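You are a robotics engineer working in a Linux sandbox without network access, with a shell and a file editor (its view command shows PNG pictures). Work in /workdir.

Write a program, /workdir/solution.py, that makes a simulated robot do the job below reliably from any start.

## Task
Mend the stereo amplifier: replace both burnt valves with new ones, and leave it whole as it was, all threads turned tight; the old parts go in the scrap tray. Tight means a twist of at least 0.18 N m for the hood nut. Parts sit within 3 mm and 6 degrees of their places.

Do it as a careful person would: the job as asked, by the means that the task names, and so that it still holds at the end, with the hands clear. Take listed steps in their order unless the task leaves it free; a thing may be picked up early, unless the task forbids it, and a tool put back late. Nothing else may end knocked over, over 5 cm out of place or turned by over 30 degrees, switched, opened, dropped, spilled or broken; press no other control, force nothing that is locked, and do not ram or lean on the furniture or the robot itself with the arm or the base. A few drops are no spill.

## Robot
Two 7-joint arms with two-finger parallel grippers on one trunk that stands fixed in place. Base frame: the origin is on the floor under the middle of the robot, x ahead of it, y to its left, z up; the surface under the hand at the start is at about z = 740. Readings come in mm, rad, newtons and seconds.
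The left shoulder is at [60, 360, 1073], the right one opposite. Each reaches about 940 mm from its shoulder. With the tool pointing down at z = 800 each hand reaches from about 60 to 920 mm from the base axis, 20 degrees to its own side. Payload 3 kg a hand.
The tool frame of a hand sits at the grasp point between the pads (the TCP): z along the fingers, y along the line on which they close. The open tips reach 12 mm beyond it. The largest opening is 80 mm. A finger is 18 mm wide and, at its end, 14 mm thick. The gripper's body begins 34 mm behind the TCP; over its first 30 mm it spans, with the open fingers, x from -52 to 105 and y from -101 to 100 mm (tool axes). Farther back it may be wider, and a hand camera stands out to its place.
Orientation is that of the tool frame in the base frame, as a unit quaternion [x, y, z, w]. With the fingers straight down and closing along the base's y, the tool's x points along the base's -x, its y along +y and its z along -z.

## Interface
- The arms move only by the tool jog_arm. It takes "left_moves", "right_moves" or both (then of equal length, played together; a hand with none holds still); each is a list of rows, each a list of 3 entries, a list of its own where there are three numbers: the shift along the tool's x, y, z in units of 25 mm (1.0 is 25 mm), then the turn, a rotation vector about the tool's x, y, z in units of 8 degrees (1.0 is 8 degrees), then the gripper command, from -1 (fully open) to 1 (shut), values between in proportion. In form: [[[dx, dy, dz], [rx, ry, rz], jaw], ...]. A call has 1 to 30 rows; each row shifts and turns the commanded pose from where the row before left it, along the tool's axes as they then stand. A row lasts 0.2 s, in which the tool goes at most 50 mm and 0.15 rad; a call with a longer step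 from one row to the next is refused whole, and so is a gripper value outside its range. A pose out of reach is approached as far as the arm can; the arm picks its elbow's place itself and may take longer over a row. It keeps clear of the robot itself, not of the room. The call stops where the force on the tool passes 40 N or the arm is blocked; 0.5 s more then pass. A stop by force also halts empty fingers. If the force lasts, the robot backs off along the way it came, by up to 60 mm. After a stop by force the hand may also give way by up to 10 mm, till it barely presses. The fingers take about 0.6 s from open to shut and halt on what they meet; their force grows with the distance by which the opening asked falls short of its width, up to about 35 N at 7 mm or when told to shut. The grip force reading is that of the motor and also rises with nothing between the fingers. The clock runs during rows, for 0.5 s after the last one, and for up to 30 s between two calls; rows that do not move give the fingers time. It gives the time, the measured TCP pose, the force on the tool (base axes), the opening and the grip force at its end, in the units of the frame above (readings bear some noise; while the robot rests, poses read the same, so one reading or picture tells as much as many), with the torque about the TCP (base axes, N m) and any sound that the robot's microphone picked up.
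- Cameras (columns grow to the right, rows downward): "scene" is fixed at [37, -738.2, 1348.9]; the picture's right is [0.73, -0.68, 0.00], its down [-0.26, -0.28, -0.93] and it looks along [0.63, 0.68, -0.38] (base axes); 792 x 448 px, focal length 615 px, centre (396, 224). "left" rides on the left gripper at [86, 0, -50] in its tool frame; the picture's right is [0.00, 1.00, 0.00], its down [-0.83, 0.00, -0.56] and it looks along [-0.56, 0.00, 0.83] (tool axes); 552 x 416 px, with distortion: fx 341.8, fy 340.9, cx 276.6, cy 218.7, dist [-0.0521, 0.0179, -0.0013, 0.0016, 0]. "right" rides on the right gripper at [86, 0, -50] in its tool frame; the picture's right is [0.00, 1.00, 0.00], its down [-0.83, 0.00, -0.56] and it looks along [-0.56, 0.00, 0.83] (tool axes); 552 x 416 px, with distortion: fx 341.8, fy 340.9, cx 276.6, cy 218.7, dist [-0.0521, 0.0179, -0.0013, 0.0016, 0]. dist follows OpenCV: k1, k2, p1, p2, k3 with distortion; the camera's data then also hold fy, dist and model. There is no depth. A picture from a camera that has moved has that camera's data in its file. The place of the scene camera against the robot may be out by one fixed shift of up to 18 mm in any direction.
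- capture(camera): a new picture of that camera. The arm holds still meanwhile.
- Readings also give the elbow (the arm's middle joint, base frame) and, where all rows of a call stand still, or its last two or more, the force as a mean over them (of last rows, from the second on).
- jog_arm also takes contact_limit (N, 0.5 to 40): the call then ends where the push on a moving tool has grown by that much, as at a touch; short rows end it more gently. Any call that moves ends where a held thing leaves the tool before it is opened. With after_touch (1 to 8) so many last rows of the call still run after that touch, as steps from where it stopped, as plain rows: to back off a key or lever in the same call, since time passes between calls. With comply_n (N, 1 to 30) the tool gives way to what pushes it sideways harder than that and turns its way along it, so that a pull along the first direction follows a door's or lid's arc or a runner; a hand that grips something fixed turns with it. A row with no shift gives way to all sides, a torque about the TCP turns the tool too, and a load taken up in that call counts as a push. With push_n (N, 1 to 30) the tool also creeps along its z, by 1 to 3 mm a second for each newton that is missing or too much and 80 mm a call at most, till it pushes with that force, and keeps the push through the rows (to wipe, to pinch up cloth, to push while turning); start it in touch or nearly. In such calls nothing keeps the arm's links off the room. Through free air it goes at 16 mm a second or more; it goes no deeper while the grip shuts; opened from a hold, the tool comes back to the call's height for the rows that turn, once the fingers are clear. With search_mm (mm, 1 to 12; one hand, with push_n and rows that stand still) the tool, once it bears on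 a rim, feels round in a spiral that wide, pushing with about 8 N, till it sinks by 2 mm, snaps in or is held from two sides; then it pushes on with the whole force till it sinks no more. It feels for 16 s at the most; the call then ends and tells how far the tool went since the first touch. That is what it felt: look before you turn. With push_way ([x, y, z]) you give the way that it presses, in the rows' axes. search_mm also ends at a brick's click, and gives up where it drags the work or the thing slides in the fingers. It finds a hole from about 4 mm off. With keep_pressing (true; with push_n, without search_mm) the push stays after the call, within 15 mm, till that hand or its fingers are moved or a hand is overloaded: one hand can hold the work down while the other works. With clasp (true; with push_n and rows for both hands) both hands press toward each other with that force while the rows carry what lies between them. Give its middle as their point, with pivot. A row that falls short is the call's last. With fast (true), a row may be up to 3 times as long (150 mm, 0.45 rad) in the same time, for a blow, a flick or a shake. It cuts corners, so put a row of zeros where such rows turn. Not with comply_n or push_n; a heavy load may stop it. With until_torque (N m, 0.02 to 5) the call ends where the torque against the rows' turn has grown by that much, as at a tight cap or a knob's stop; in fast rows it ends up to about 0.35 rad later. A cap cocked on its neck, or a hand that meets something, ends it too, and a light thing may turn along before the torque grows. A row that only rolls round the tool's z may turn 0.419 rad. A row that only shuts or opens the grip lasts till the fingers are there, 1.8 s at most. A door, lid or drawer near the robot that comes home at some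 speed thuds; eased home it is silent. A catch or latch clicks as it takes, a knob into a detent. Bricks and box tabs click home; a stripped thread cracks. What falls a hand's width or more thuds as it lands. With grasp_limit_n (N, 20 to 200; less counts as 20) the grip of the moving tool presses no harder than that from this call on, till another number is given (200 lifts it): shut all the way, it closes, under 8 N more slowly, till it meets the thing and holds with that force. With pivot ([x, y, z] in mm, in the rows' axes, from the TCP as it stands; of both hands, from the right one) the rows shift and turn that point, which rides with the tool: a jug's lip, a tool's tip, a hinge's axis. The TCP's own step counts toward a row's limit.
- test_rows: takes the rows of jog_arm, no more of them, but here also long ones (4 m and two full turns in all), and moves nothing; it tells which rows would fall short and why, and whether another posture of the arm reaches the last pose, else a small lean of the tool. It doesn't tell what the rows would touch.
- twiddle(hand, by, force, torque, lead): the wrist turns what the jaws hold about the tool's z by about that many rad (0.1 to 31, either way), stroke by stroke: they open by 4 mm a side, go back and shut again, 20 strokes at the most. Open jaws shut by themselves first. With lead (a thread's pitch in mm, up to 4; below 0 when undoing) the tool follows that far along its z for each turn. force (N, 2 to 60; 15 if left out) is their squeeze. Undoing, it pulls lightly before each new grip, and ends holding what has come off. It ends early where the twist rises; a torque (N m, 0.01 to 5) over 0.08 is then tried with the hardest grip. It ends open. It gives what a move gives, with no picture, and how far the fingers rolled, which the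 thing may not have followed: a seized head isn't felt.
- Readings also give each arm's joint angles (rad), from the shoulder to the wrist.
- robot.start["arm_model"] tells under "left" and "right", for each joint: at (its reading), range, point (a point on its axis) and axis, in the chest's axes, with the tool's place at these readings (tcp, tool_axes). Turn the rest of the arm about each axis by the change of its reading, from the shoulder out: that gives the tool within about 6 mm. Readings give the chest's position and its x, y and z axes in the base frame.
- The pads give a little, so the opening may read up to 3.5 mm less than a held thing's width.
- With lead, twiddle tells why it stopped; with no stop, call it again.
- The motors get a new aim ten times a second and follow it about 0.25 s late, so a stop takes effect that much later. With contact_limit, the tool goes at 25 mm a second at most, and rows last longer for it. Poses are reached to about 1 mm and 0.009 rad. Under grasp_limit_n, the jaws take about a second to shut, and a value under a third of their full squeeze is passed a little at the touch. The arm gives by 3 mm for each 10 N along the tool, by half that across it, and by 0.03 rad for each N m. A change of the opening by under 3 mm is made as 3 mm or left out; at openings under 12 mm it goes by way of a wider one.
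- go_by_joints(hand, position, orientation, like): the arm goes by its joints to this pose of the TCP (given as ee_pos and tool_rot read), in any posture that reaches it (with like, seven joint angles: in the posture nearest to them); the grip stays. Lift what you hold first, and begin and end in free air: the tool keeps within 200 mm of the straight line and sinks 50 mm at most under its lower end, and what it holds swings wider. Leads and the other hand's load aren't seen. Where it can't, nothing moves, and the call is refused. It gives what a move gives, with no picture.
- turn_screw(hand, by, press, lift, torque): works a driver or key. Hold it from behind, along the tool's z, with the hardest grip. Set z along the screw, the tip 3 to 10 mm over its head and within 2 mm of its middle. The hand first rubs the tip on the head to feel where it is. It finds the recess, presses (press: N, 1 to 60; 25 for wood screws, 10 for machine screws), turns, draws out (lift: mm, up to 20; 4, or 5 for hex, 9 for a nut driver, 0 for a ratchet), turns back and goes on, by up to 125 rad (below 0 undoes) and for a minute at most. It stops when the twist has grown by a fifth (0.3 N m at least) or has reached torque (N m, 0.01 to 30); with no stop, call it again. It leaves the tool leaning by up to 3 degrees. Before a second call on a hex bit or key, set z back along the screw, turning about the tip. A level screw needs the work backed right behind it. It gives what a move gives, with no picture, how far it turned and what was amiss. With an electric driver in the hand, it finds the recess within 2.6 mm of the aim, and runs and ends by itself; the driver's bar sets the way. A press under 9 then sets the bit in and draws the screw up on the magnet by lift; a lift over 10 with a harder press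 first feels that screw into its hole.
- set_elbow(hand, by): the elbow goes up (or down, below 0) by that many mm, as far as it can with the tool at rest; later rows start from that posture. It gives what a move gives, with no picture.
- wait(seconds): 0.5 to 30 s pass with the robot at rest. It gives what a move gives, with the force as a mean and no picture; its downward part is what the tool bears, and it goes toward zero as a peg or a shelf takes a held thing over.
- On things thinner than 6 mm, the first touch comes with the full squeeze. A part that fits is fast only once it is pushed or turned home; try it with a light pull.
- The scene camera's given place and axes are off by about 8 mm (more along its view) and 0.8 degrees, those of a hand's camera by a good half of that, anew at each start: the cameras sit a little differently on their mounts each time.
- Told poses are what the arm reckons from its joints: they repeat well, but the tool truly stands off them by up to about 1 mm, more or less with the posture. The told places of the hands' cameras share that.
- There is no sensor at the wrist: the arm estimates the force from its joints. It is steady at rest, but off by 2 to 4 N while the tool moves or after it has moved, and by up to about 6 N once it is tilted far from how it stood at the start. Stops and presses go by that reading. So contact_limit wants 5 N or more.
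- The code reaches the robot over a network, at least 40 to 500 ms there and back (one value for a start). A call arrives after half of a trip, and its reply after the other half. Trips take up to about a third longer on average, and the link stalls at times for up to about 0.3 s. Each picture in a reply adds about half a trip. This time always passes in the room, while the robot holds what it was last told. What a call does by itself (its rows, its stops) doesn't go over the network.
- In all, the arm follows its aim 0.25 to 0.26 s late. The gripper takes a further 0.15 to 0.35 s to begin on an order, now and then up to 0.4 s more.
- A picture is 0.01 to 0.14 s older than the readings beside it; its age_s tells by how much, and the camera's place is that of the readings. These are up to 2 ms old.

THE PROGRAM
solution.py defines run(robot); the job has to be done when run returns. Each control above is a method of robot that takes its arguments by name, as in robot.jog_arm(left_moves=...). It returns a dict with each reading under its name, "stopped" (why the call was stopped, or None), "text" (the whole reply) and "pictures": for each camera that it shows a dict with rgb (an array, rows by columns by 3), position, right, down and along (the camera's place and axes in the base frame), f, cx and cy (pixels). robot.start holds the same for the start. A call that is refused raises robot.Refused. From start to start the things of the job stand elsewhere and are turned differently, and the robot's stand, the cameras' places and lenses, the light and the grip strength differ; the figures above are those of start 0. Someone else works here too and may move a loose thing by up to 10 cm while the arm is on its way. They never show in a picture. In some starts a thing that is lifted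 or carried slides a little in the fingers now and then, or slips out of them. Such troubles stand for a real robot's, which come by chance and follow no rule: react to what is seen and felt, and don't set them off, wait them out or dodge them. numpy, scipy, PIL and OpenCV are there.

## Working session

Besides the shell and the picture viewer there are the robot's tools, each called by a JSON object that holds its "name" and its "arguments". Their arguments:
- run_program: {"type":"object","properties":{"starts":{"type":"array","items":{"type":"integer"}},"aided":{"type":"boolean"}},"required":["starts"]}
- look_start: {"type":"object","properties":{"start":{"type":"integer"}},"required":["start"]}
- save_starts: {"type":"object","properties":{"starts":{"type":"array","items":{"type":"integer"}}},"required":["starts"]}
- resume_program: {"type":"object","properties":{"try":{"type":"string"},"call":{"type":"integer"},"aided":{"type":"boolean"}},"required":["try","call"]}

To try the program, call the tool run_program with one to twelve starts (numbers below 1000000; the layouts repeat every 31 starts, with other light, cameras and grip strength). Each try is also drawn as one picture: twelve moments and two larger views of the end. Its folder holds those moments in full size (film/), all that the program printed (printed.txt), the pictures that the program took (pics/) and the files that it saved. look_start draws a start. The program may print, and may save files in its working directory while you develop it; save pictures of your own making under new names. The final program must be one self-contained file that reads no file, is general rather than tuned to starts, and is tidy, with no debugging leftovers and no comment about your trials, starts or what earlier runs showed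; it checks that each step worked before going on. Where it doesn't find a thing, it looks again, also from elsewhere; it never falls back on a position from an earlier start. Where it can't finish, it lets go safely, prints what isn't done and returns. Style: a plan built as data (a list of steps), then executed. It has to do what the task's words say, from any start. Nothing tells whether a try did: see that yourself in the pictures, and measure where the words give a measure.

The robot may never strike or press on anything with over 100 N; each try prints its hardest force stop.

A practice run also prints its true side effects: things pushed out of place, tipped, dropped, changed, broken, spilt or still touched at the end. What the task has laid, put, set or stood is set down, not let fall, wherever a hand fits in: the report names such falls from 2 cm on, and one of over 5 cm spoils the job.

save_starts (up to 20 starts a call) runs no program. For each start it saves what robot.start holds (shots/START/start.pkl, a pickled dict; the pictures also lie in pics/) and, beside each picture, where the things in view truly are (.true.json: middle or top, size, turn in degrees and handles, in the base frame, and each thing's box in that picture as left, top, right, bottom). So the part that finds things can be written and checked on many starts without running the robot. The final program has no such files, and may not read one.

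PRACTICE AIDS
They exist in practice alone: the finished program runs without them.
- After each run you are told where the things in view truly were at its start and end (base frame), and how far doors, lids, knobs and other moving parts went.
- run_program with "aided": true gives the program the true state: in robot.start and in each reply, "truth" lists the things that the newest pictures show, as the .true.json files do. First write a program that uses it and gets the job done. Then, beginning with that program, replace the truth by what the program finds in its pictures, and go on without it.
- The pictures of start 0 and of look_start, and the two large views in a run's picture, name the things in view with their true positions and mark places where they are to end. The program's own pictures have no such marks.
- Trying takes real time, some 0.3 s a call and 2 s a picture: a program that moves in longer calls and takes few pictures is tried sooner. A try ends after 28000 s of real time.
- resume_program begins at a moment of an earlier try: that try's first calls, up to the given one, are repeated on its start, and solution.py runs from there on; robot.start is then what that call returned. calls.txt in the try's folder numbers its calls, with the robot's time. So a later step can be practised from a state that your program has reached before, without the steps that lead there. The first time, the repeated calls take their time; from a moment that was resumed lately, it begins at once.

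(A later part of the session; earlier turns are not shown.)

```bash
cd /workdir && cat parts/10_geom.py parts/20_shapes.py parts/25_kinds.py
```

```text
"""Mends the stereo amplifier: nut and hood off, burnt valves into the scrap tray, new valves in, hood and nut on.

Each kind of thing has a model of its shape and colours, which is fitted to the pictures. Grips, resting places and
ways are chosen from what has been seen. PLAN, at the end, lists the steps; a step that goes wrong is tried anew after
the hands have been freed and what went astray has been found. Lengths are in mm and turns in degrees, unless noted.
"""
from collections import namedtuple
from functools import cache, cached_property
from itertools import islice, product

import cv2
import numpy as np
from scipy.ndimage import maximum_filter1d, minimum_filter
from scipy.spatial.transform import Rotation


# ---------------------------------------------------------------- geometry

X, Y, Z = np.eye(3)
DOWN = np.diag([-1.0, 1.0, -1.0])          # fingers down, closing along y


def vec(*values):
    return np.array(values, float)


def unit(v):
    return v / np.linalg.norm(v, axis=-1, keepdims=True)


def turn(axis, degrees):
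    return Rotation.from_rotvec(np.radians(degrees) * np.asarray(axis, float)).as_matrix()


def swing(a, b):
    """Rotation vector of the shortest turn from direction a to direction b."""
    axis = np.cross(a, b)
    size = np.linalg.norm(axis)
    return axis / size * np.arctan2(size, np.dot(a, b)) if size > 1e-9 else np.zeros(3)


class Pose:
    """A place p (mm) and axes R (columns)."""

    def __init__(self, p=(0, 0, 0), R=np.eye(3)):
        self.p, self.R = np.array(p, float), np.array(R, float)

    def __matmul__(self, other):
        return Pose(self.p + self.R @ other.p, self.R @ other.R)

    def __call__(self, points):
        return np.asarray(points, float) @ self.R.T + self.p

    def inverse(self):
        R = np.linalg.inv(self.R)
        return Pose(-R @ self.p, R)

    def shifted(self, by):
        return Pose(self.p + by, self.R)

    def nudged(self, six):
        """Shifted (mm) and turned (degrees) along its own axes."""
        return self @ Pose(six[:3], cv2.Rodrigues(np.radians(six[3:6]))[0])

    @property
    def yaw(self):
        return np.degrees(np.arctan2(self.R[1, 0], self.R[0, 0]))

    @property
    def axis(self):
        return self.R[:, 2]


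def apart(a, b):
    """How far two poses differ, in mm and in degrees."""
    return np.linalg.norm(a.p - b.p), np.degrees(Rotation.from_matrix(a.R.T @ b.R).magnitude())


def swung(pose, p, axis):
    """The pose brought to p, with its z swung the shortest way onto the axis."""
    return Pose(p, cv2.Rodrigues(swing(pose.axis, axis))[0] @ pose.R)


def roll_between(a, b):
    """The roll about the tool's z (rad) that is left when a's z has been swung onto b's."""
    rest = swung(a, a.p, b.axis).R.T @ b.R
    return np.arctan2(rest[1, 0], rest[0, 0])


def sweep(a, b, step, roll=None, turn_step=0.14):
    """Poses on the straight way from a to b, b included; roll picks the way round."""
    tip = swing(a.axis, b.axis)
    roll = roll_between(a, b) if roll is None else roll
    count = max(1, int(np.ceil(max(np.linalg.norm(b.p - a.p) / step,
                                   np.hypot(np.linalg.norm(tip), roll) / turn_step))))
    return [Pose(a.p + t * (b.p - a.p), cv2.Rodrigues(t * tip)[0] @ a.R @ cv2.Rodrigues(t * roll * Z)[0])
            for t in np.arange(1, count + 1) / count]


class Chain:
    """Kinematics of one arm, for many poses at a time."""

    REST = vec(0, 0.2, 0, 1.9, 0, 1.1, 0)

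    def __init__(self, model, chest):
        self.at, self.limits = np.array(model["at"]), np.array(model["range"])
        self.points, self.axes = chest(model["point"]), unit(np.array(model["axis"]) @ chest.R.T)
        self.tool = chest @ Pose(model["tcp"], Rotation.from_matrix(np.array(model["tool_axes"]).T).as_matrix())
        self.shoulder = self.points[0]
        self.neutral, self.play = self.limits[6].mean(), np.ptp(self.limits[6]) / 2       # of the last joint
        self.sense = np.sign(self.axes[6] @ self.tool.axis)      # of the last joint, per roll of the tool
        self.inward = -np.sign(self.axes[5, 1] * self.shoulder[1])       # the forearm bulges on that side of the wrist
        self.cross = [np.cross(np.eye(3), a) for a in self.axes]

    def forward(self, q):
        R, t = np.tile(np.eye(3), (len(q), 1, 1)), np.zeros((len(q), 3))
        points, axes = [], []
        for point, axis, K, a in zip(self.points, self.axes, self.cross, (q - self.at).T):
            points.append(R @ point + t)
            axes.append(R @ axis)
            R = R @ (np.eye(3) + np.sin(a)[:, None, None] * K + (1 - np.cos(a))[:, None, None] * (K @ K))
            t = points[-1] - R @ point
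        return R @ self.tool.p + t, R @ self.tool.R, np.stack(points, 1), np.stack(axes, 1)

    def solve(self, poses):
        """For each pose: joint angles, reachability with room to spare, and points in the middle of the links."""
        p, R = np.array([a.p for a in poses]), np.array([a.R for a in poses])
        rest = np.tile(self.REST, (len(p), 1))
        way = p - 200 * R[:, :, 2] - self.shoulder
        rest[:, 0] = 0.6 * np.arctan2(way[:, 1], way[:, 0]) * self.axes[0, 2]
        q = rest.copy()
        for i in range(30):
            here, axes_here, points, axes = self.forward(q)
            roll = np.arctan2(np.sum(axes_here[:, :, 1] * R[:, :, 0], 1), np.sum(axes_here[:, :, 0] * R[:, :, 0], 1))
            error = np.hstack([(p - here) / 400, np.cross(axes_here[:, :, 2], R[:, :, 2])])
            J = np.concatenate([np.cross(axes, here[:, None] - points) / 400, axes], 2)[:, :6]
            J[:, :, 3:] -= np.sum(J[:, :, 3:] * axes_here[:, None, :, 2], 2, keepdims=True) * axes_here[:, None, :, 2]
            pull = (rest - q)[:, :6] * vec(0.3, 0, 0.3, 0, 0.1, 0) * (i < 24)
            error_left = error - np.einsum("nij,ni->nj", J, pull)
            push = np.linalg.solve(J.transpose(0, 2, 1) @ J + 2e-3 * np.eye(6), error_left[..., None])
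            q[:, :6] = np.clip(q[:, :6] + np.clip((J @ push)[..., 0] + pull, -0.35, 0.35),
                               self.limits[:6, 0] + 0.08, self.limits[:6, 1] - 0.08)
            q[:, 3] = np.maximum(q[:, 3], 0.68)
            q[:, 6] += self.sense * roll
        q[:, 6] = (q[:, 6] - self.neutral + np.pi) % (2 * np.pi) - np.pi + self.neutral
        wrist, forearm, aside = points[:, 5], points[:, 3] - points[:, 5], self.inward * axes[:, 5]
        links = [points[:, 6] - 107 * R[:, :, 2], wrist + 75 * aside, wrist + 0.25 * forearm + 45 * aside]
        links += [wrist + t * forearm for t in (0, 0.25, 0.5, 1)]
        return q, np.linalg.norm(error, axis=1) < 0.004, np.stack(links, 1)


# ---------------------------------------------------------------- shapes
# A kind of thing has solids (for clearance and for what hides what), edges and colour patches.

def block(x0, x1, y0, y1, z0, z1, corner=0):
    return [(x0 + x1) / 2, (y0 + y1) / 2, (z0 + z1) / 2, abs(x1 - x0) / 2, abs(y1 - y0) / 2, abs(z1 - z0) / 2, corner]


def rod(r, z0, z1, x=0, y=0):
    return block(x - r, x + r, y - r, y + r, z0, z1, r)


def skin(solid, spacing):
    """Points on the surface of a solid."""
    middle, half, corner = solid[:3], solid[3:6], solid[6]
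    ticks = [np.linspace(-h, h, int(np.ceil(2 * h / spacing)) + 1) for h in half]
    points = np.stack(np.meshgrid(*ticks), -1).reshape(-1, 3)
    points = points[(abs(points) > half - 1e-6).any(1)]
    out = np.sign(points[:, :2]) * np.maximum(abs(points[:, :2]) - half[:2] + corner, 0)
    size = np.linalg.norm(out, axis=1, keepdims=True) + 1e-9
    points[:, :2] -= out * np.maximum(1 - corner / size, 0)
    return points + middle


def marks(points, tangents, face, other, radius=0):
    """Edge marks: place, direction, the normals of the two faces that meet there, and a flank's radius."""
    return np.hstack([np.broadcast_to(a, points.shape) for a in (points, tangents, face, other)]
                     + [np.full((len(points), 1), radius)])


def line(a, b, spacing):
    a, b = vec(*a), vec(*b)
    count = max(1, round(np.linalg.norm(b - a) / spacing))
    return a + (np.arange(count)[:, None] + 0.5) / count * (b - a)


def circle(r, z, count, x=0, y=0, arc=360):
    angles = np.radians(((np.arange(count) + 0.5) / count - 0.5) * arc)
    return np.c_[x + r * np.cos(angles), y + r * np.sin(angles), np.full(count, z)]


def area(x0, x1, y0, y1, z, spacing):
    return np.vstack([line(p, (p[0], y1, z), spacing) for p in line((x0, y0, z), (x1, y0, z), spacing)])


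def ridge(a, b, face, other=None, spacing=5):
    return marks(line(a, b, spacing), unit(vec(*b) - a), face, face if other is None else other)


def frame(x0, x1, y0, y1, z, spacing, inset=2, face=Z):
    """The four sides of a level rectangle."""
    return ([ridge((x, y0 + inset, z), (x, y1 - inset, z), face, side, spacing) for x, side in ((x0, -X), (x1, X))]
            + [ridge((x0 + inset, y, z), (x1 - inset, y, z), face, side, spacing) for y, side in ((y0, -Y), (y1, Y))])


def border(x0, x1, y0, y1, z, spacing):
    """Points along the sides of a level rectangle."""
    return np.vstack(frame(x0, x1, y0, y1, z, spacing))[:, :3]


def ring(r, z, face=Z, x=0, y=0, hole=False, count=20):
    out = circle(1, 0, count)
    return marks(circle(r, z, count, x, y), np.cross(Z, out), face, face if hole else out)


def flanks(r, z0, z1, spacing=3):
    """The outline of a turned thing, whose x is taken toward the camera."""
    return [marks(line((0, s * r, z0), (0, s * r, z1), spacing), Z, X, X, r) for s in (1, -1)]


class Kind:
    def __init__(self, name, solids, edges=(), patches=(), turned=False):
        self.name, self.solids, self.turned = name, np.array(solids, float), turned
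        self.edges, self.patches = np.vstack(edges) if edges else None, patches
        self.anchor = patches[0][2].mean(0) * (Z if turned else 1) if patches else np.zeros(3)
        self.low = (self.solids[:, :3] - self.solids[:, 3:6]).min(0)
        self.high = (self.solids[:, :3] + self.solids[:, 3:6]).max(0)

    @cached_property
    def skin(self):
        return np.vstack([skin(s, 4.7 if s[3:6].max() < 13 else 11) for s in self.solids])

    @cached_property
    def spikes(self):
        """Points on top of the thin solids, which might pass between the points of another kind's skin."""
        thin = [skin(s, 6) for s in self.solids if s[3:5].min() < 6]
        return np.vstack([np.zeros((0, 3))] + [p[p[:, 2] > p[:, 2].max() - 1] for p in thin])

    def distance(self, points):
        if len(points) > 4000:
            return np.concatenate([self.distance(part) for part in np.array_split(points, len(points) // 2000)])
        corner = self.solids[:, 6]
        q = abs(points[:, None] - self.solids[:, :3]) - self.solids[:, 3:6]
        x, y, z = q[..., 0] + corner, q[..., 1] + corner, q[..., 2]
        flat = np.hypot(np.maximum(x, 0), np.maximum(y, 0)) + np.minimum(np.maximum(x, y), 0) - corner
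        return (np.hypot(np.maximum(flat, 0), np.maximum(z, 0)) + np.minimum(np.maximum(flat, z), 0)).min(1)

    def pierced(self, starts, ends):
        """Which of the straight lines pass through one of the solids."""
        way, middles, halves = ends - starts + 1e-9, self.solids[:, :3], self.solids[:, 3:6] - 0.3
        sides = [(middles + s * halves - starts[:, None]) / way[:, None] for s in (-1, 1)]
        enter, leave = np.maximum(np.minimum(*sides).max(2), 0), np.minimum(np.maximum(*sides).min(2), 1)
        ray, box = np.nonzero(enter < leave)
        shares = np.linspace(enter[ray, box], leave[ray, box], 7)[1:-1, :, None]
        inside = self.distance((starts[ray] + shares * way[ray]).reshape(-1, 3)) < -0.3
        return np.isin(np.arange(len(starts)), ray[inside.reshape(5, -1).any(0)])


class Thing:
    def __init__(self, kind, pose=None):
        self.kind, self.pose, self.known = kind, pose, pose is not None
        self.glimpse = 0, None                   # the merit and the pose of the best sight so far, however doubtful

    def off(self, goal):
        """How far it is from the goal, in mm and in degrees."""
        return apart(self.pose, swung(self.pose, goal.p, goal.axis) if self.kind.turned else goal)


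def gap(points, things, most=30.0):
    """Distance of each point from the nearest of the things, up to the most that matters."""
    gaps = np.full(points.shape[:-1], most)
    for thing in things:
        local = (points - thing.pose.p) @ thing.pose.R
        near = ((local > thing.kind.low - most) & (local < thing.kind.high + most)).all(-1)
        gaps[near] = np.minimum(gaps[near], thing.kind.distance(local[near]))
    return gaps


def placed(points, poses):
    """The points as each of the poses carries them."""
    return np.array([a.p for a in poses])[:, None] + points @ np.array([a.R.T for a in poses])


def tops(points, things):
    """The free level surfaces of upright things, over and under the points."""
    heights = {t.pose.p[2] + solid[2] + solid[5] for t in things for solid in t.kind.solids}
    spots = np.vstack([points * (1, 1, 0) + height * Z for height in heights])
    return spots[(gap(spots - Z, things, 1.0) < 0) & (gap(spots + 2 * Z, things, 1.0) > 0)]


@cache
def gripper(opening):
    half = opening / 2
    fingers = [block(-x, x, s * (half + y0), s * (half + y1), z0, z1) for s in (1, -1)
               for x, y0, y1, z0, z1 in ((6.5, 0, 14, 9, 12), (9, 0, 14, -8, 9),
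                                         (9, 5, 20, -15, -8), (9, 9, 26, -34, -15))]
    body = [block(-21, 21, -101, 101, -48, -34, 8), block(-30, 30, -101, 101, -108, -48, 20),
            block(-52, -28, -16, 16, -80, -47), block(73, 108, -14, 14, -86, -50), block(30, 73, -6, 6, -99, -72),
            rod(46, -165, -108), block(-30, 30, 0, 88, -145, -108, 25)]
    edges = [ridge((xa, s * (half + ya), za), (xb, s * (half + yb), zb), X, spacing=1.2) for s in (1, -1)
             for (xa, ya, za), (xb, yb, zb) in (((9, 9.3, -5), (9, 9.3, 8)), ((9, 14.2, -4), (9, 14.2, 8)),
                                                ((6.1, 3, 11.8), (6.1, 12, 11.8)), ((7, 7.9, -6.1), (-6, 7.9, -6.1)),
                                                ((-9, 1, -5.4), (-9, 7, -5.4)))]
    return Kind("gripper", fingers + body, edges)


def valve(name, *patches):
    out = circle(1, 0, 3, arc=100) @ turn(Y, 90).T
    tip = marks(3.7 * out - 40.3 * Z, np.cross(X, out), X, X)
    edges = (flanks(16, -29, -11) + flanks(3.85, -40, -31) + flanks(14.3, -7, 29, 6)
             + [ring(15.9, -30, -Z), ring(15.6, -10, Z), tip])
    return Kind(name, [rod(4, -44, -30), rod(16, -30, -10), rod(14, -10, 38), rod(9, 38, 44)], edges,
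                [*patches, ("dark", 0.25, line((2, 0, -43), (2, 0, -35), 3), None)], turned=True)


def front(r, *heights):
    """Points on the side of a turned thing that faces the camera."""
    return np.vstack([circle(r, z, 4, arc=130) for z in heights])


def beside(r, z0, z1):
    return np.vstack([line((0, s * r, z0), (0, s * r, z1), 6) for s in (1, -1)])


NEW = valve("new valve", ("cream", 1, front(16, -26, -20, -14), X),
            ("cream", -0.6, np.vstack([beside(21, -28, -12), front(14, 0)]), None))
BURNT = valve("burnt valve", ("soot", 1, front(14, -4, 6, 16, 26), X), ("soot", -0.6, beside(20, -6, 30), None),
              ("brown", 0.6, front(16, -25, -15), X), ("pale", 0.4, circle(6, 41, 5), None))
NUT = Kind("nut", [rod(13.3, -3, 8), rod(9, -8, -3)],
           flanks(13, -2, 7) + flanks(9, -7.5, -3.5, 2)
           + [ring(13.1, 8), ring(13.1, -3, -Z), ring(9, -8, -Z), ring(3, 8, hole=True), ring(2.9, -8, -Z, hole=True)],
           [("brass", 1, np.vstack([circle(8, 8, 8), circle(6, -8, 8), circle(13, 2, 4, arc=120)]), None),
            ("brass", -0.7, circle(21, 0, 2), None)], turned=True)
HOOD = Kind("hood", [block(-22, 22, -66, 66, -3, 0), block(-22, -19, -66, 66, -21, 0), block(19, 22, -66, 66, -21, 0)],
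            frame(-22, 22, -66, 66, 0, 4)
            + [ring(r, 0, y=y, hole=True) for r, y in ((14.15, -42), (3.5, 0), (14.15, 42))]
            + [ridge((s * 22, -64, -21), (s * 22, 64, -21), s * X, -Z, 6) for s in (1, -1)],
            [("steel", 1, np.vstack([area(-20, 20, y, y + 8, 0, 8) for y in (-65, -25, 17, 57)]), None)])
AMP = Kind("amplifier",
           [block(-50, 120, -130, 130, 0, 48), block(-64, -50, -90, 2, 12, 36), rod(5.5, 48, 122), rod(3, 122, 138),
            rod(18, 48, 56, y=-42), rod(18, 48, 56, y=42), rod(15, 48, 101, 87, -4),
            block(57, 113, 38, 112, 48, 111), block(59, 111, -105, -46, 48, 99)],
           frame(-50.2, 119.5, -129.3, 129.3, 47.7, 8, 8) + frame(72, 98, 38.5, 112, 111.3, 8)
           + frame(72, 98, -104.7, -46, 98.7, 8)
           + [ring(r, 56, y=y, hole=r < 5) for r in (18, 4.35) for y in (-42, 42)]
           + [ring(13, 100.3, x=87, y=-4), ring(5.5, 122, count=10)],
           [("green", 1, np.vstack([area(-48, -25, -125, 125, 48, 22), area(-25, 55, 75, 125, 48, 22),
                                    area(-25, 55, -75, -125, 48, 22), area(25, 55, -75, 75, 48, 22)]), Z),
            ("green", -1, border(-70, 140, -150, 150, 35, 30), None),
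            ("green", -0.5, np.vstack([area(66, 104, 45, 105, 100, 15), area(66, 104, -100, -50, 90, 15)]), None),
            ("green", -0.3, area(-20, 20, -64, 64, 125, 15), None)])
TRAY = Kind("tray", [block(-60, 60, -75, 75, 0, 4)] + [block(s * 57, s * 60, -75, 75, 0, 35) for s in (1, -1)]
            + [block(-60, 60, s * 72, s * 75, 0, 35) for s in (1, -1)], frame(-57, 57, -72, 72, 35.2, 6, 10),
            [("red", 1, area(-60, 60, -75, 75, 25, 20), Z), ("red", -1, border(-72, 72, -87, 87, 20, 20), None)])
HOLDER = Kind("holder", [block(-24, 24, -50, 50, 0, 20)],
              frame(-24, 24, -50, 50, 20, 5) + [ring(4.3, 20, y=y, hole=True, count=10) for y in (-28, 28)],
              [("wood", 1, area(-24, 24, -50, 50, 20, 14), Z), ("wood", -1, border(-34, 34, -60, 60, 12, 15), None)])
BENCH = Kind("bench", [block(-150, 150, -400, 400, -8, 0), block(-207, 595, -480, 530, -60, -8)],
             frame(-150, 150, -400, 400, 0, 15),
             [("grey", 1, border(-135, 135, -385, 385, 0, 40), Z),
              ("wood", 1, border(-168, 168, -418, 418, -8, 40), Z)])
SIDE_WALL = Kind("wall", [block(-65, 650, 526, 600, -8, 1200)])             # these two in the bench's frame
BACK = Kind("back of the bench", [block(370, 650, -480, 530, -8, 330)])
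IDLE_ARM = Kind("idle arm", [block(-120, 120, -120, 120, -420, 20, 60)])
```

```bash
cd /workdir && cat parts/30_vision.py parts/40_hand.py
```

```text
# ---------------------------------------------------------------- seeing

CAMERA = Pose((86.3, 0, -50.45), turn(Y, -34.25) @ turn(Z, 90))     # a hand's camera in the tool's frame

GREY = vec(0.09, -0.05, 4.82)                 # the mat's usual colour: log red/green, log blue/green, log green
COLOURS = {"grey": ((-0.04, -0.05, -0.7), (0.05, 0.04, 0.4)), "green": ((-0.5, -0.22, -1.5), (-0.08, -0.03, 0.5)),
           "red": ((0.45, -0.25, -2.0), (2.0, 0.05, 0.5)), "wood": ((0.1, -0.5, -0.6), (0.33, -0.27, 0.8)),
           "brass": ((-0.15, -1.3, -1.5), (0.55, -0.53, 1.0)), "cream": ((-0.06, -0.26, -0.3), (0.11, -0.12, 1.0)),
           "brown": ((0.27, -0.27, -2.0), (0.62, -0.07, -0.3)), "dark": ((-0.06, -0.25, -3.0), (0.15, 0.08, -0.3)),
           "soot": ((0.05, -0.23, -3.0), (0.4, -0.04, -0.7)), "pale": ((-0.08, -0.1, -0.4), (0.2, 0.04, 1.0)),
           "steel": ((-0.1, -0.14, -1.2), (0.12, 0.05, 1.0))}


class View:
    """One picture, undistorted, with the place of its camera."""

    def __init__(self, picture, mount=Pose(), opening=None, slack=np.zeros(3)):
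        self.told = Pose(picture["position"], np.transpose([picture["right"], picture["down"], picture["along"]]))
        self.mount, self.slack, self.maps = mount, slack, {}
        self.focal = vec(picture["f"], picture.get("fy", picture["f"]))
        self.centre = vec(picture["cx"], picture["cy"])
        matrix = np.array([[self.focal[0], 0, self.centre[0]], [0, self.focal[1], self.centre[1]], [0, 0, 1]])
        rgb = cv2.undistort(np.float32(picture["rgb"]), matrix, np.array(picture.get("dist", np.zeros(5))))
        self.image = np.log(rgb + 20)
        self.size = vec(*rgb.shape[1::-1])
        self.fingers = None if opening is None else gripper(round(opening, 1))

    @property
    def camera(self):
        return (self.told @ self.mount).shifted(self.slack)

    @property
    def tool(self):
        return (self.told @ CAMERA.inverse()).shifted(self.slack)

    def project(self, points):
        """Pixels of the points, whether they lie in the picture, and the points in the camera's frame."""
        local = self.camera.inverse()(points)
        pixels = local[..., :2] / np.maximum(local[..., 2:], 1) * self.focal + self.centre
        return pixels, (local[..., 2] > 20) & ((pixels > 4) & (pixels < self.size - 5)).all(-1), local

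    def across(self, local, tangents):
        """Unit normals, in the picture, of edges through these points of the camera's frame."""
        normal = np.cross(local, tangents @ self.camera.R)[..., :2]
        return normal / (np.linalg.norm(normal, axis=-1, keepdims=True) + 1e-9)

    def colours(self):
        r, g, b = cv2.split(cv2.GaussianBlur(self.image, None, 1.0))
        return cv2.merge([r - g, b - g, g])

    def layer(self, what, blur):
        """A map of how well each pixel matches a colour or, for None, of the edges' doubled direction."""
        if (what, blur) not in self.maps:
            if what:
                low, high = np.float32(COLOURS[what] + GREY)
                colours = self.colours()
                off = (colours - np.clip(colours, low, high)) / np.float32((0.025, 0.03, 0.12))
                values = np.exp(-0.5 * np.sum(off ** 2, 2))
            else:
                dy, dx = np.gradient(cv2.GaussianBlur(self.image, None, 0.5 + 0.3 * blur), axis=(0, 1))
                xx, yy, xy = np.sum(dx * dx, 2), np.sum(dy * dy, 2), np.sum(dx * dy, 2)
                values = cv2.merge([xx - yy, 2 * xy]) / (xx + yy + (0.09 / (1 + blur)) ** 2)[..., None]
            self.maps[what, blur] = cv2.GaussianBlur(values, None, 0.7 * blur)
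        return self.maps[what, blur]

    def read(self, what, blur, pixels):
        column, row = np.moveaxis(np.clip(pixels + 0.5, 0, self.size - 1).astype(int), -1, 0)
        return self.layer(what, blur)[row, column]

    def hidden(self, points, things):
        """Which of the points lie behind one of the things, or behind the fingers."""
        things = things + [Thing(self.fingers, self.tool)] if self.fingers else things
        way = unit(self.camera.p - points)
        rays = np.stack([points + 2.5 * way, self.camera.p - 50 * way])
        return np.any([np.zeros(len(points))] + [t.kind.pierced(*t.pose.inverse()(rays)) for t in things], 0)

    def steps(self, pixels, normals, reach):
        """Where the picture changes along each normal: offsets in pixels, and strengths from 0 to 1."""
        offsets = np.arange(-reach - 1.5, reach + 1.6, 0.5)
        spots = pixels[:, None] + offsets[:, None] * normals[:, None]
        profile = sum(cv2.remap(self.image, np.float32(spots + k * normals[:, None, ::-1] * (1, -1)), None,
                                cv2.INTER_LINEAR, borderMode=cv2.BORDER_REPLICATE) for k in (-1, 0, 1)) / 3
        slope = np.linalg.norm(profile[:, 4:] - profile[:, :-4], axis=2)
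        before, here, after = slope[:, :-2], slope[:, 1:-1], slope[:, 2:]
        fraction = 0.5 * (before - after) / np.minimum(before - 2 * here + after, -1e-6)
        peak = (here > before) & (here >= after)
        return offsets[3:-3] + 0.5 * fraction * peak, peak * here ** 3 / (here ** 3 + 0.16 ** 3)


def facing(p, R, camera):
    """Axes of turned things, rolled about their z till their x points toward the camera."""
    z = R[..., 2]
    y = unit(np.cross(z, camera - p) + 1e-9)
    return np.stack([np.cross(y, z), y, z], -1)


def outline(thing, view, others):
    """The thing's edge marks that the view can show: places and directions."""
    edges, pose, camera = thing.kind.edges, thing.pose, view.camera.p
    if thing.kind.turned:
        pose = Pose(pose.p, facing(pose.p, pose.R, camera))
    eye, points = pose.inverse()(camera), edges[:, :3].copy()
    if thing.kind.turned:
        lean = np.minimum(edges[:, 12] / eye[0], 1)
        points += np.c_[edges[:, 12] * lean, points[:, 1] * (np.sqrt(1 - lean ** 2) - 1), 0 * lean]
    sight = unit(eye - points)
    seen = np.maximum(np.sum(sight * edges[:, 6:9], 1), np.sum(sight * edges[:, 9:12], 1)) > 0.1
    points, tangents = pose(points), edges[:, 3:6] @ pose.R.T
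    seen &= view.project(points)[1]
    if others is not None:
        seen[seen] = ~view.hidden(points[seen], others)
    return points[seen], tangents[seen]


def fit(views, groups, others=(), reach=8, mount=None, slack=0.01):
    """Moves groups of things till their edges lie on those of the pictures.

    A group is its things, a frame, and how far it may shift (mm) and turn (degrees) in that frame.
    With mount, the camera's seat on the hand is fitted too; slack is how far each view's place may be out.
    Gives for each group the share of its marks that found an edge, and their number."""
    spread = np.concatenate([s for _, _, s in groups] + [np.zeros(6) if mount is None else mount]
                            + [np.full(3 * len(views), slack)]) + 1e-4
    total, seat = np.zeros(len(spread)), 6 * len(groups)
    everything = list(others) + [t for things, _, _ in groups for t in things]
    frames = [pose for _, pose, _ in groups]
    for width in np.r_[np.geomspace(reach, 2, 5), 2]:
        found = []
        for v, view in enumerate(views):
            parts = [(g, outline(t, view, everything)) for g, group in enumerate(groups) for t in group[0]]
            if mount is not None:
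                parts.append((-1, outline(Thing(view.fingers, view.tool), view, None)))
            for g, (points, tangents) in (part for part in parts if len(part[1][0])):
                pixels, _, local = view.project(points)
                normals = view.across(local, tangents)
                flat = normals * view.focal / local[:, 2:]
                pull = np.c_[flat, -np.sum(flat * local[:, :2], 1) / local[:, 2]] @ view.camera.R.T
                J = np.zeros((len(points), len(spread)))
                bodies = [(seat, view.camera, -1)] + ([(6 * g, frames[g], 1)] if g >= 0 else [])
                for column, pose, sign in bodies:
                    lever = np.radians(np.cross(points - pose.p, pull))
                    J[:, column:column + 6] = sign * np.c_[pull @ pose.R, lever @ pose.R]
                J[:, seat + 6 + 3 * v:seat + 9 + 3 * v] = -pull * (g >= 0)
                play = np.maximum(0.4 * view.focal[0] / local[:, 2:], 1.2)         # pixels that a mark may be off
                found.append((J, *view.steps(pixels, normals, np.ceil(1.5 * width)), play, np.full(len(J), g)))
        if not found:
            return [(0.0, 0)] * (len(groups) + (mount is not None))
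        J, offsets, strengths, play, owners = map(np.concatenate, zip(*found))
        change = np.zeros(len(spread))
        for blur in width * vec(0.6, 0.5, 0.4, 0.35):
            likely = strengths * np.exp(-0.5 * ((offsets - (J @ change)[:, None]) / blur) ** 2)
            weight = likely.sum(1) / (likely.sum(1) + 0.25) / (0.4 + 0.4 * blur) ** 2
            target = (likely * offsets).sum(1) / (likely.sum(1) + 1e-9)
            change = np.linalg.solve(J.T @ (weight[:, None] * J) + np.diag(spread ** -2.0),
                                     J.T @ (weight * target) - total / spread ** 2)
        total += change
        for g, (things, _, _) in enumerate(groups):
            shift = frames[g].nudged(change[6 * g:]) @ frames[g].inverse()
            frames[g] = shift @ frames[g]
            for thing in things:
                thing.pose = shift @ thing.pose
        for v, view in enumerate(views):
            view.mount, view.slack = view.mount.nudged(change[seat:]), view.slack + change[seat + 6 + 3 * v:][:3]
    support = (strengths * (abs(offsets - (J @ change)[:, None]) < play)).max(1)
    return [(support[owners == g].sum() / max(np.sum(owners == g), 1), np.sum(owners == g))
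            for g in list(range(len(groups))) + [-1] * (mount is not None)]


def rate(kind, p, R, views, blur, most=70):
    """For many poses of a kind: how well its edges, and how well its colours, agree with the pictures."""
    edges = kind.edges[::len(kind.edges) // most + 1]
    sums = np.zeros((1 + len(kind.patches), 2, len(p)))
    for view in views:
        axes = facing(p, R, view.camera.p) if kind.turned else R
        eye, across = np.einsum("nij,ni->nj", axes, view.camera.p - p), axes.transpose(0, 2, 1)
        pixels, seen, local = view.project(p[:, None] + edges[:, :3] @ across)
        seen &= np.maximum(*(eye @ n.T - np.sum(n * edges[:, :3], 1) for n in (edges[:, 6:9], edges[:, 9:12]))) > 0
        x, y = np.moveaxis(view.across(local, edges[:, 3:6] @ across), -1, 0)
        grain = view.read(None, blur, pixels)
        sums[0] += np.sum(seen * (grain[..., 0] * (x * x - y * y) + grain[..., 1] * 2 * x * y), 1), seen.sum(1)
        for total, (colour, _, points, normal) in zip(sums[1:], kind.patches):
            pixels, seen, _ = view.project(p[:, None] + points @ across)
            if normal is not None:
                seen &= eye @ normal[:, None] > points @ normal
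            total += np.sum(seen * view.read(colour, blur, pixels), 1), seen.sum(1)
    fewest = 0.5 * vec(len(edges), *(len(patch[2]) for patch in kind.patches))
    means = sums[:, 0] / np.maximum(sums[:, 1], fewest[:, None])
    weights = vec(*(patch[1] for patch in kind.patches))
    return means[0], weights @ means[1:] / max(np.maximum(weights, 0).sum(), 1)


def hone(kind, views, p, R, jitter, axes=np.eye(3), count=1):
    """Breeds the best of the given poses, shaken along the axes by less and less; gives the winners."""
    chance = np.random.default_rng(0)
    ends = np.array([kind.low, kind.high]) * (Z if kind.turned else 1)
    cell = np.ptp(kind.edges[:, :3], axis=0).max() / 6
    for blur, keep, scale in ((4, 120, 1.0), (3, 50, 0.7), (2, 24, 0.4), (1.5, 12, 0.2), (1, count, 0)):
        score = np.concatenate([sum(rate(kind, p[i:i + 3000], R[i:i + 3000], views, blur))
                                for i in range(0, len(p), 3000)])
        spans = (p[:, None] + ends @ R.transpose(0, 2, 1)).reshape(-1, 6)
        best = []
        while len(best) < keep and score.max() > -9:
            best.append(score.argmax())
            score[np.linalg.norm(spans - spans[best[-1]], axis=1) < cell * (1.3 - scale * 0.6)] = -9
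        if not scale:
            return [Pose(p[i], R[i]) for i in best]
        brood = 3000 // len(best)
        p, R = np.repeat(p[best], brood, 0), np.repeat(R[best], brood, 0)
        noise = chance.normal(size=(len(p), 6)) * jitter * scale * (np.arange(len(p)) % brood > 0)[:, None]
        twist = Rotation.from_rotvec(np.radians(noise[:, 3:] @ axes.T)).as_matrix()
        p, R = p + noise[:, :3] @ axes.T + (R - twist @ R) @ kind.anchor, twist @ R


def search(kind, views, spots, attitudes, jitter, count=1):
    """The likeliest poses of a kind whose first colour patch lies at one of the spots, best first."""
    looks = [(view.read(kind.patches[0][0], 3, pixels), seen)
             for view in views for pixels, seen, _ in [view.project(spots)]]
    match = sum(value * seen for value, seen in looks) / np.maximum(sum(seen for _, seen in looks), 1)
    spots = np.random.default_rng(0).permutation(spots[match > 0.25])[:60000 // len(attitudes)]
    if not len(spots):
        return []
    R = np.tile(attitudes, (len(spots), 1, 1))
    return hone(kind, views, np.repeat(spots, len(attitudes), 0) - R @ kind.anchor, R, jitter, count=count)


def seat(views):
    """A first guess of how the camera sits on its hand, from where the fingers show."""
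    best = np.zeros(3)
    for step, count, blur in ((2.0, 8, 4), (0.7, 4, 2)):
        shifts = best + step * np.mgrid[(slice(-count, count + 1),) * 3].reshape(3, -1).T
        score = sum(rate(v.fingers, v.tool.p - shifts @ v.told.R.T, np.tile(v.tool.R, (len(shifts), 1, 1)),
                         [v], blur)[0] for v in views)
        best = shifts[score.argmax()]
    return Pose(best)


# ---------------------------------------------------------------- hands

PITCH = 1.0                                   # mm, of the hood nut's thread
WIDEST = 71                                   # mm of opening: so the fingers still fit into the hood's two holes


class Trouble(Exception):
    """A step went otherwise than meant."""


class Hand:
    def __init__(self, robot, name):
        self.robot, self.name, start = robot, name, robot.start
        self.chain = Chain(start["arm_model"][name], Pose(start["chest position"], np.transpose(start["chest axes"])))
        self.berth = Pose((330, 480 * np.sign(self.chain.shoulder[1]), 1230), DOWN)
        self.bias = np.zeros(3)                  # makes the told places of this hand's camera agree with the other's
        self.offset = np.zeros(3)                # makes the tool's readings agree with its camera's places
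        self.load = self.hold = None             # the held thing, and the grasp that holds it
        self.snags = []                          # poses that the hand could not get to
        self.note(start)
        self.aim, self.opening, self.parked, self.calibrated = self.pose, WIDEST, False, False
        self.mount = seat([View(start["pictures"][name], opening=self.width)])

    def note(self, reply):
        """Takes in the readings of a reply; gives the reason why its call was stopped."""
        self.reply, stopped = reply, reply.get("stopped") or ""
        self.pose = Pose(self.offset + reply[self.name + "_ee_pos"],
                         Rotation.from_quat(reply[self.name + "_tool_rot"]).as_matrix())
        self.width, self.joints = reply[self.name + "_width"], np.array(reply[self.name + "_joint angles"])
        if self.load:
            self.load.pose = self.pose @ self.hold.tool.inverse()
            if "left the tool" in stopped or self.width < self.hold.width - 8:
                thing, self.load, self.aim = self.load, None, self.pose
                thing.known = False
                raise Trouble(f"the {thing.kind.name} slipped out of the fingers")
        return stopped

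    def rows(self, poses):
        steps = [a.inverse() @ b for a, b in zip([self.aim] + poses, poses)]
        return {self.name + "_moves": [[list(s.p / 25), list(np.degrees(Rotation.from_matrix(s.R).as_rotvec()) / 8),
                                        float(1 - min(self.opening, WIDEST) / 40)] for s in steps]}

    def follow(self, poses, **options):
        """Jogs through the poses; gives the reason if the arm was stopped or fell short."""
        self.parked = False
        for part in (poses[n:n + 30] for n in range(0, len(poses), 30)):
            stopped = self.note(self.robot.jog_arm(**self.rows(part), **options))
            shift, twist = apart(part[-1], self.pose)
            self.aim = self.pose if stopped or shift > 1.5 or twist > 0.8 else part[-1]
            if stopped or "push_n" not in options and (shift > 8 or twist > 4):
                if "blocked" in stopped or not stopped:
                    self.snags.append(poses[-1])
                return stopped or "the arm fell short"
        return ""

    def lift_elbow(self):
        """Brings the elbow back up, where the planning takes it to be, if it has drifted to one side."""
        shoulder, elbow, wrist = self.chain.forward(self.joints[None])[2][0, [0, 3, 5]]
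        if abs((elbow - shoulder) @ unit(np.cross(wrist - shoulder, Z))) > 80:
            self.note(self.robot.set_elbow(hand=self.name, by=200))

    def reaches(self, poses):
        """Asks the robot whether its arm would follow these poses."""
        few = poses[::-1][::len(poses) // 30 + 1][::-1]
        return "every row is in reach" in self.robot.test_rows(**self.rows(few))["text"]

    def move(self, goal, step, **options):
        return self.follow(sweep(self.aim, goal, step), **options)

    def grip(self, opening):
        self.opening = opening
        self.follow([self.aim])

    def let_go(self, opening):
        self.load = None
        self.grip(opening)

    def press(self, force, search):
        """Presses straight down, feeling round for the hole; tells whether a snap was heard."""
        self.follow([self.aim] * 5, push_n=force, search_mm=search, push_way=list(-self.aim.R[2]))
        self.aim = self.pose
        return "snap" in self.reply.get("heard", "")

    def twiddle(self, nut, by, **options):
        """Turns the nut down its thread (up, below 0) and notes how far it went; gives the reason for a stop."""
        self.load = None
        stopped = self.note(self.robot.twiddle(hand=self.name, by=by, force=25, lead=PITCH * np.sign(by), **options))
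        self.aim, self.opening = self.pose, 0 if self.width < 30 else self.width
        nut.pose = nut.pose.shifted(-self.reply.get("fingers rolled", 0) / (2 * np.pi) * PITCH * Z)
        return stopped

    def look(self):
        self.follow([self.aim] * 3)
        picture = self.robot.capture(camera=self.name)["pictures"][self.name]
        view = View(picture, self.mount, self.width, self.bias)
        self.correct(view.tool.p - self.pose.p)
        return view

    def correct(self, by):
        self.offset, self.aim = self.offset + by, self.aim.shifted(by)
        self.note(self.reply)

    def postures(self, poses, things):
        """For each pose: the joint angles, and how far the middle of the links stays from the things (0: no reach)."""
        q, reached, links = self.chain.solve(poses)
        return q, reached * gap(links, things, 100.0).min(1)

    def ease(self, poses, things):
        """For each pose, the cost of the arm's posture there; infinite if out of reach or too near the things."""
        q, room = self.postures(poses, things)
        wound = abs(q[:, 6] - self.chain.neutral) / self.chain.play
        cost = (4 * np.maximum(0.45 - q[:, 5], 0) * (0.5 + abs(q[:, 4])) + 3 * np.maximum(1.0 - q[:, 3], 0)
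                + 0.3 * q[:, 4] ** 2 + 0.1 * wound ** 2 + 9 * np.maximum(wound - 0.75, 0) + (100 - room) / 15)
        for snag in self.snags:
            cost += [4 * (np.linalg.norm(a(Z * -150) - snag(Z * -150)) < 50) for a in poses]
        return np.where((room > 76) & (wound < 0.9), cost, np.inf)

    def route(self, stops, things):
        """Straight legs through the stops, each rolled the way round that the last joint allows; or None."""
        poses, wound = [], self.joints[6] - self.chain.neutral
        for a, b in (leg for leg in zip(stops, stops[1:]) if max(apart(*leg)) > 0.01 or len(stops) == 2):
            short = roll_between(a, b)
            for roll in (short, short - np.sign(short) * 2 * np.pi):
                leg = sweep(a, b, 30, roll)
                q, room = self.postures([a] + leg, things)
                q[:, 6] = np.unwrap(np.r_[wound, q[:, 6] - self.chain.neutral])[1:]
                if (room[1:].min() > 68 and abs(np.diff(q, axis=0)).max() < 0.6
                        and abs(q[:, 6]).max() < max(0.95 * self.chain.play, abs(q[0, 6]) + 0.1)):
                    break
            else:
                return None
            poses, wound = poses + leg + [b] * int(apart(a, b)[0] > 45), q[-1, 6]
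        return poses
```

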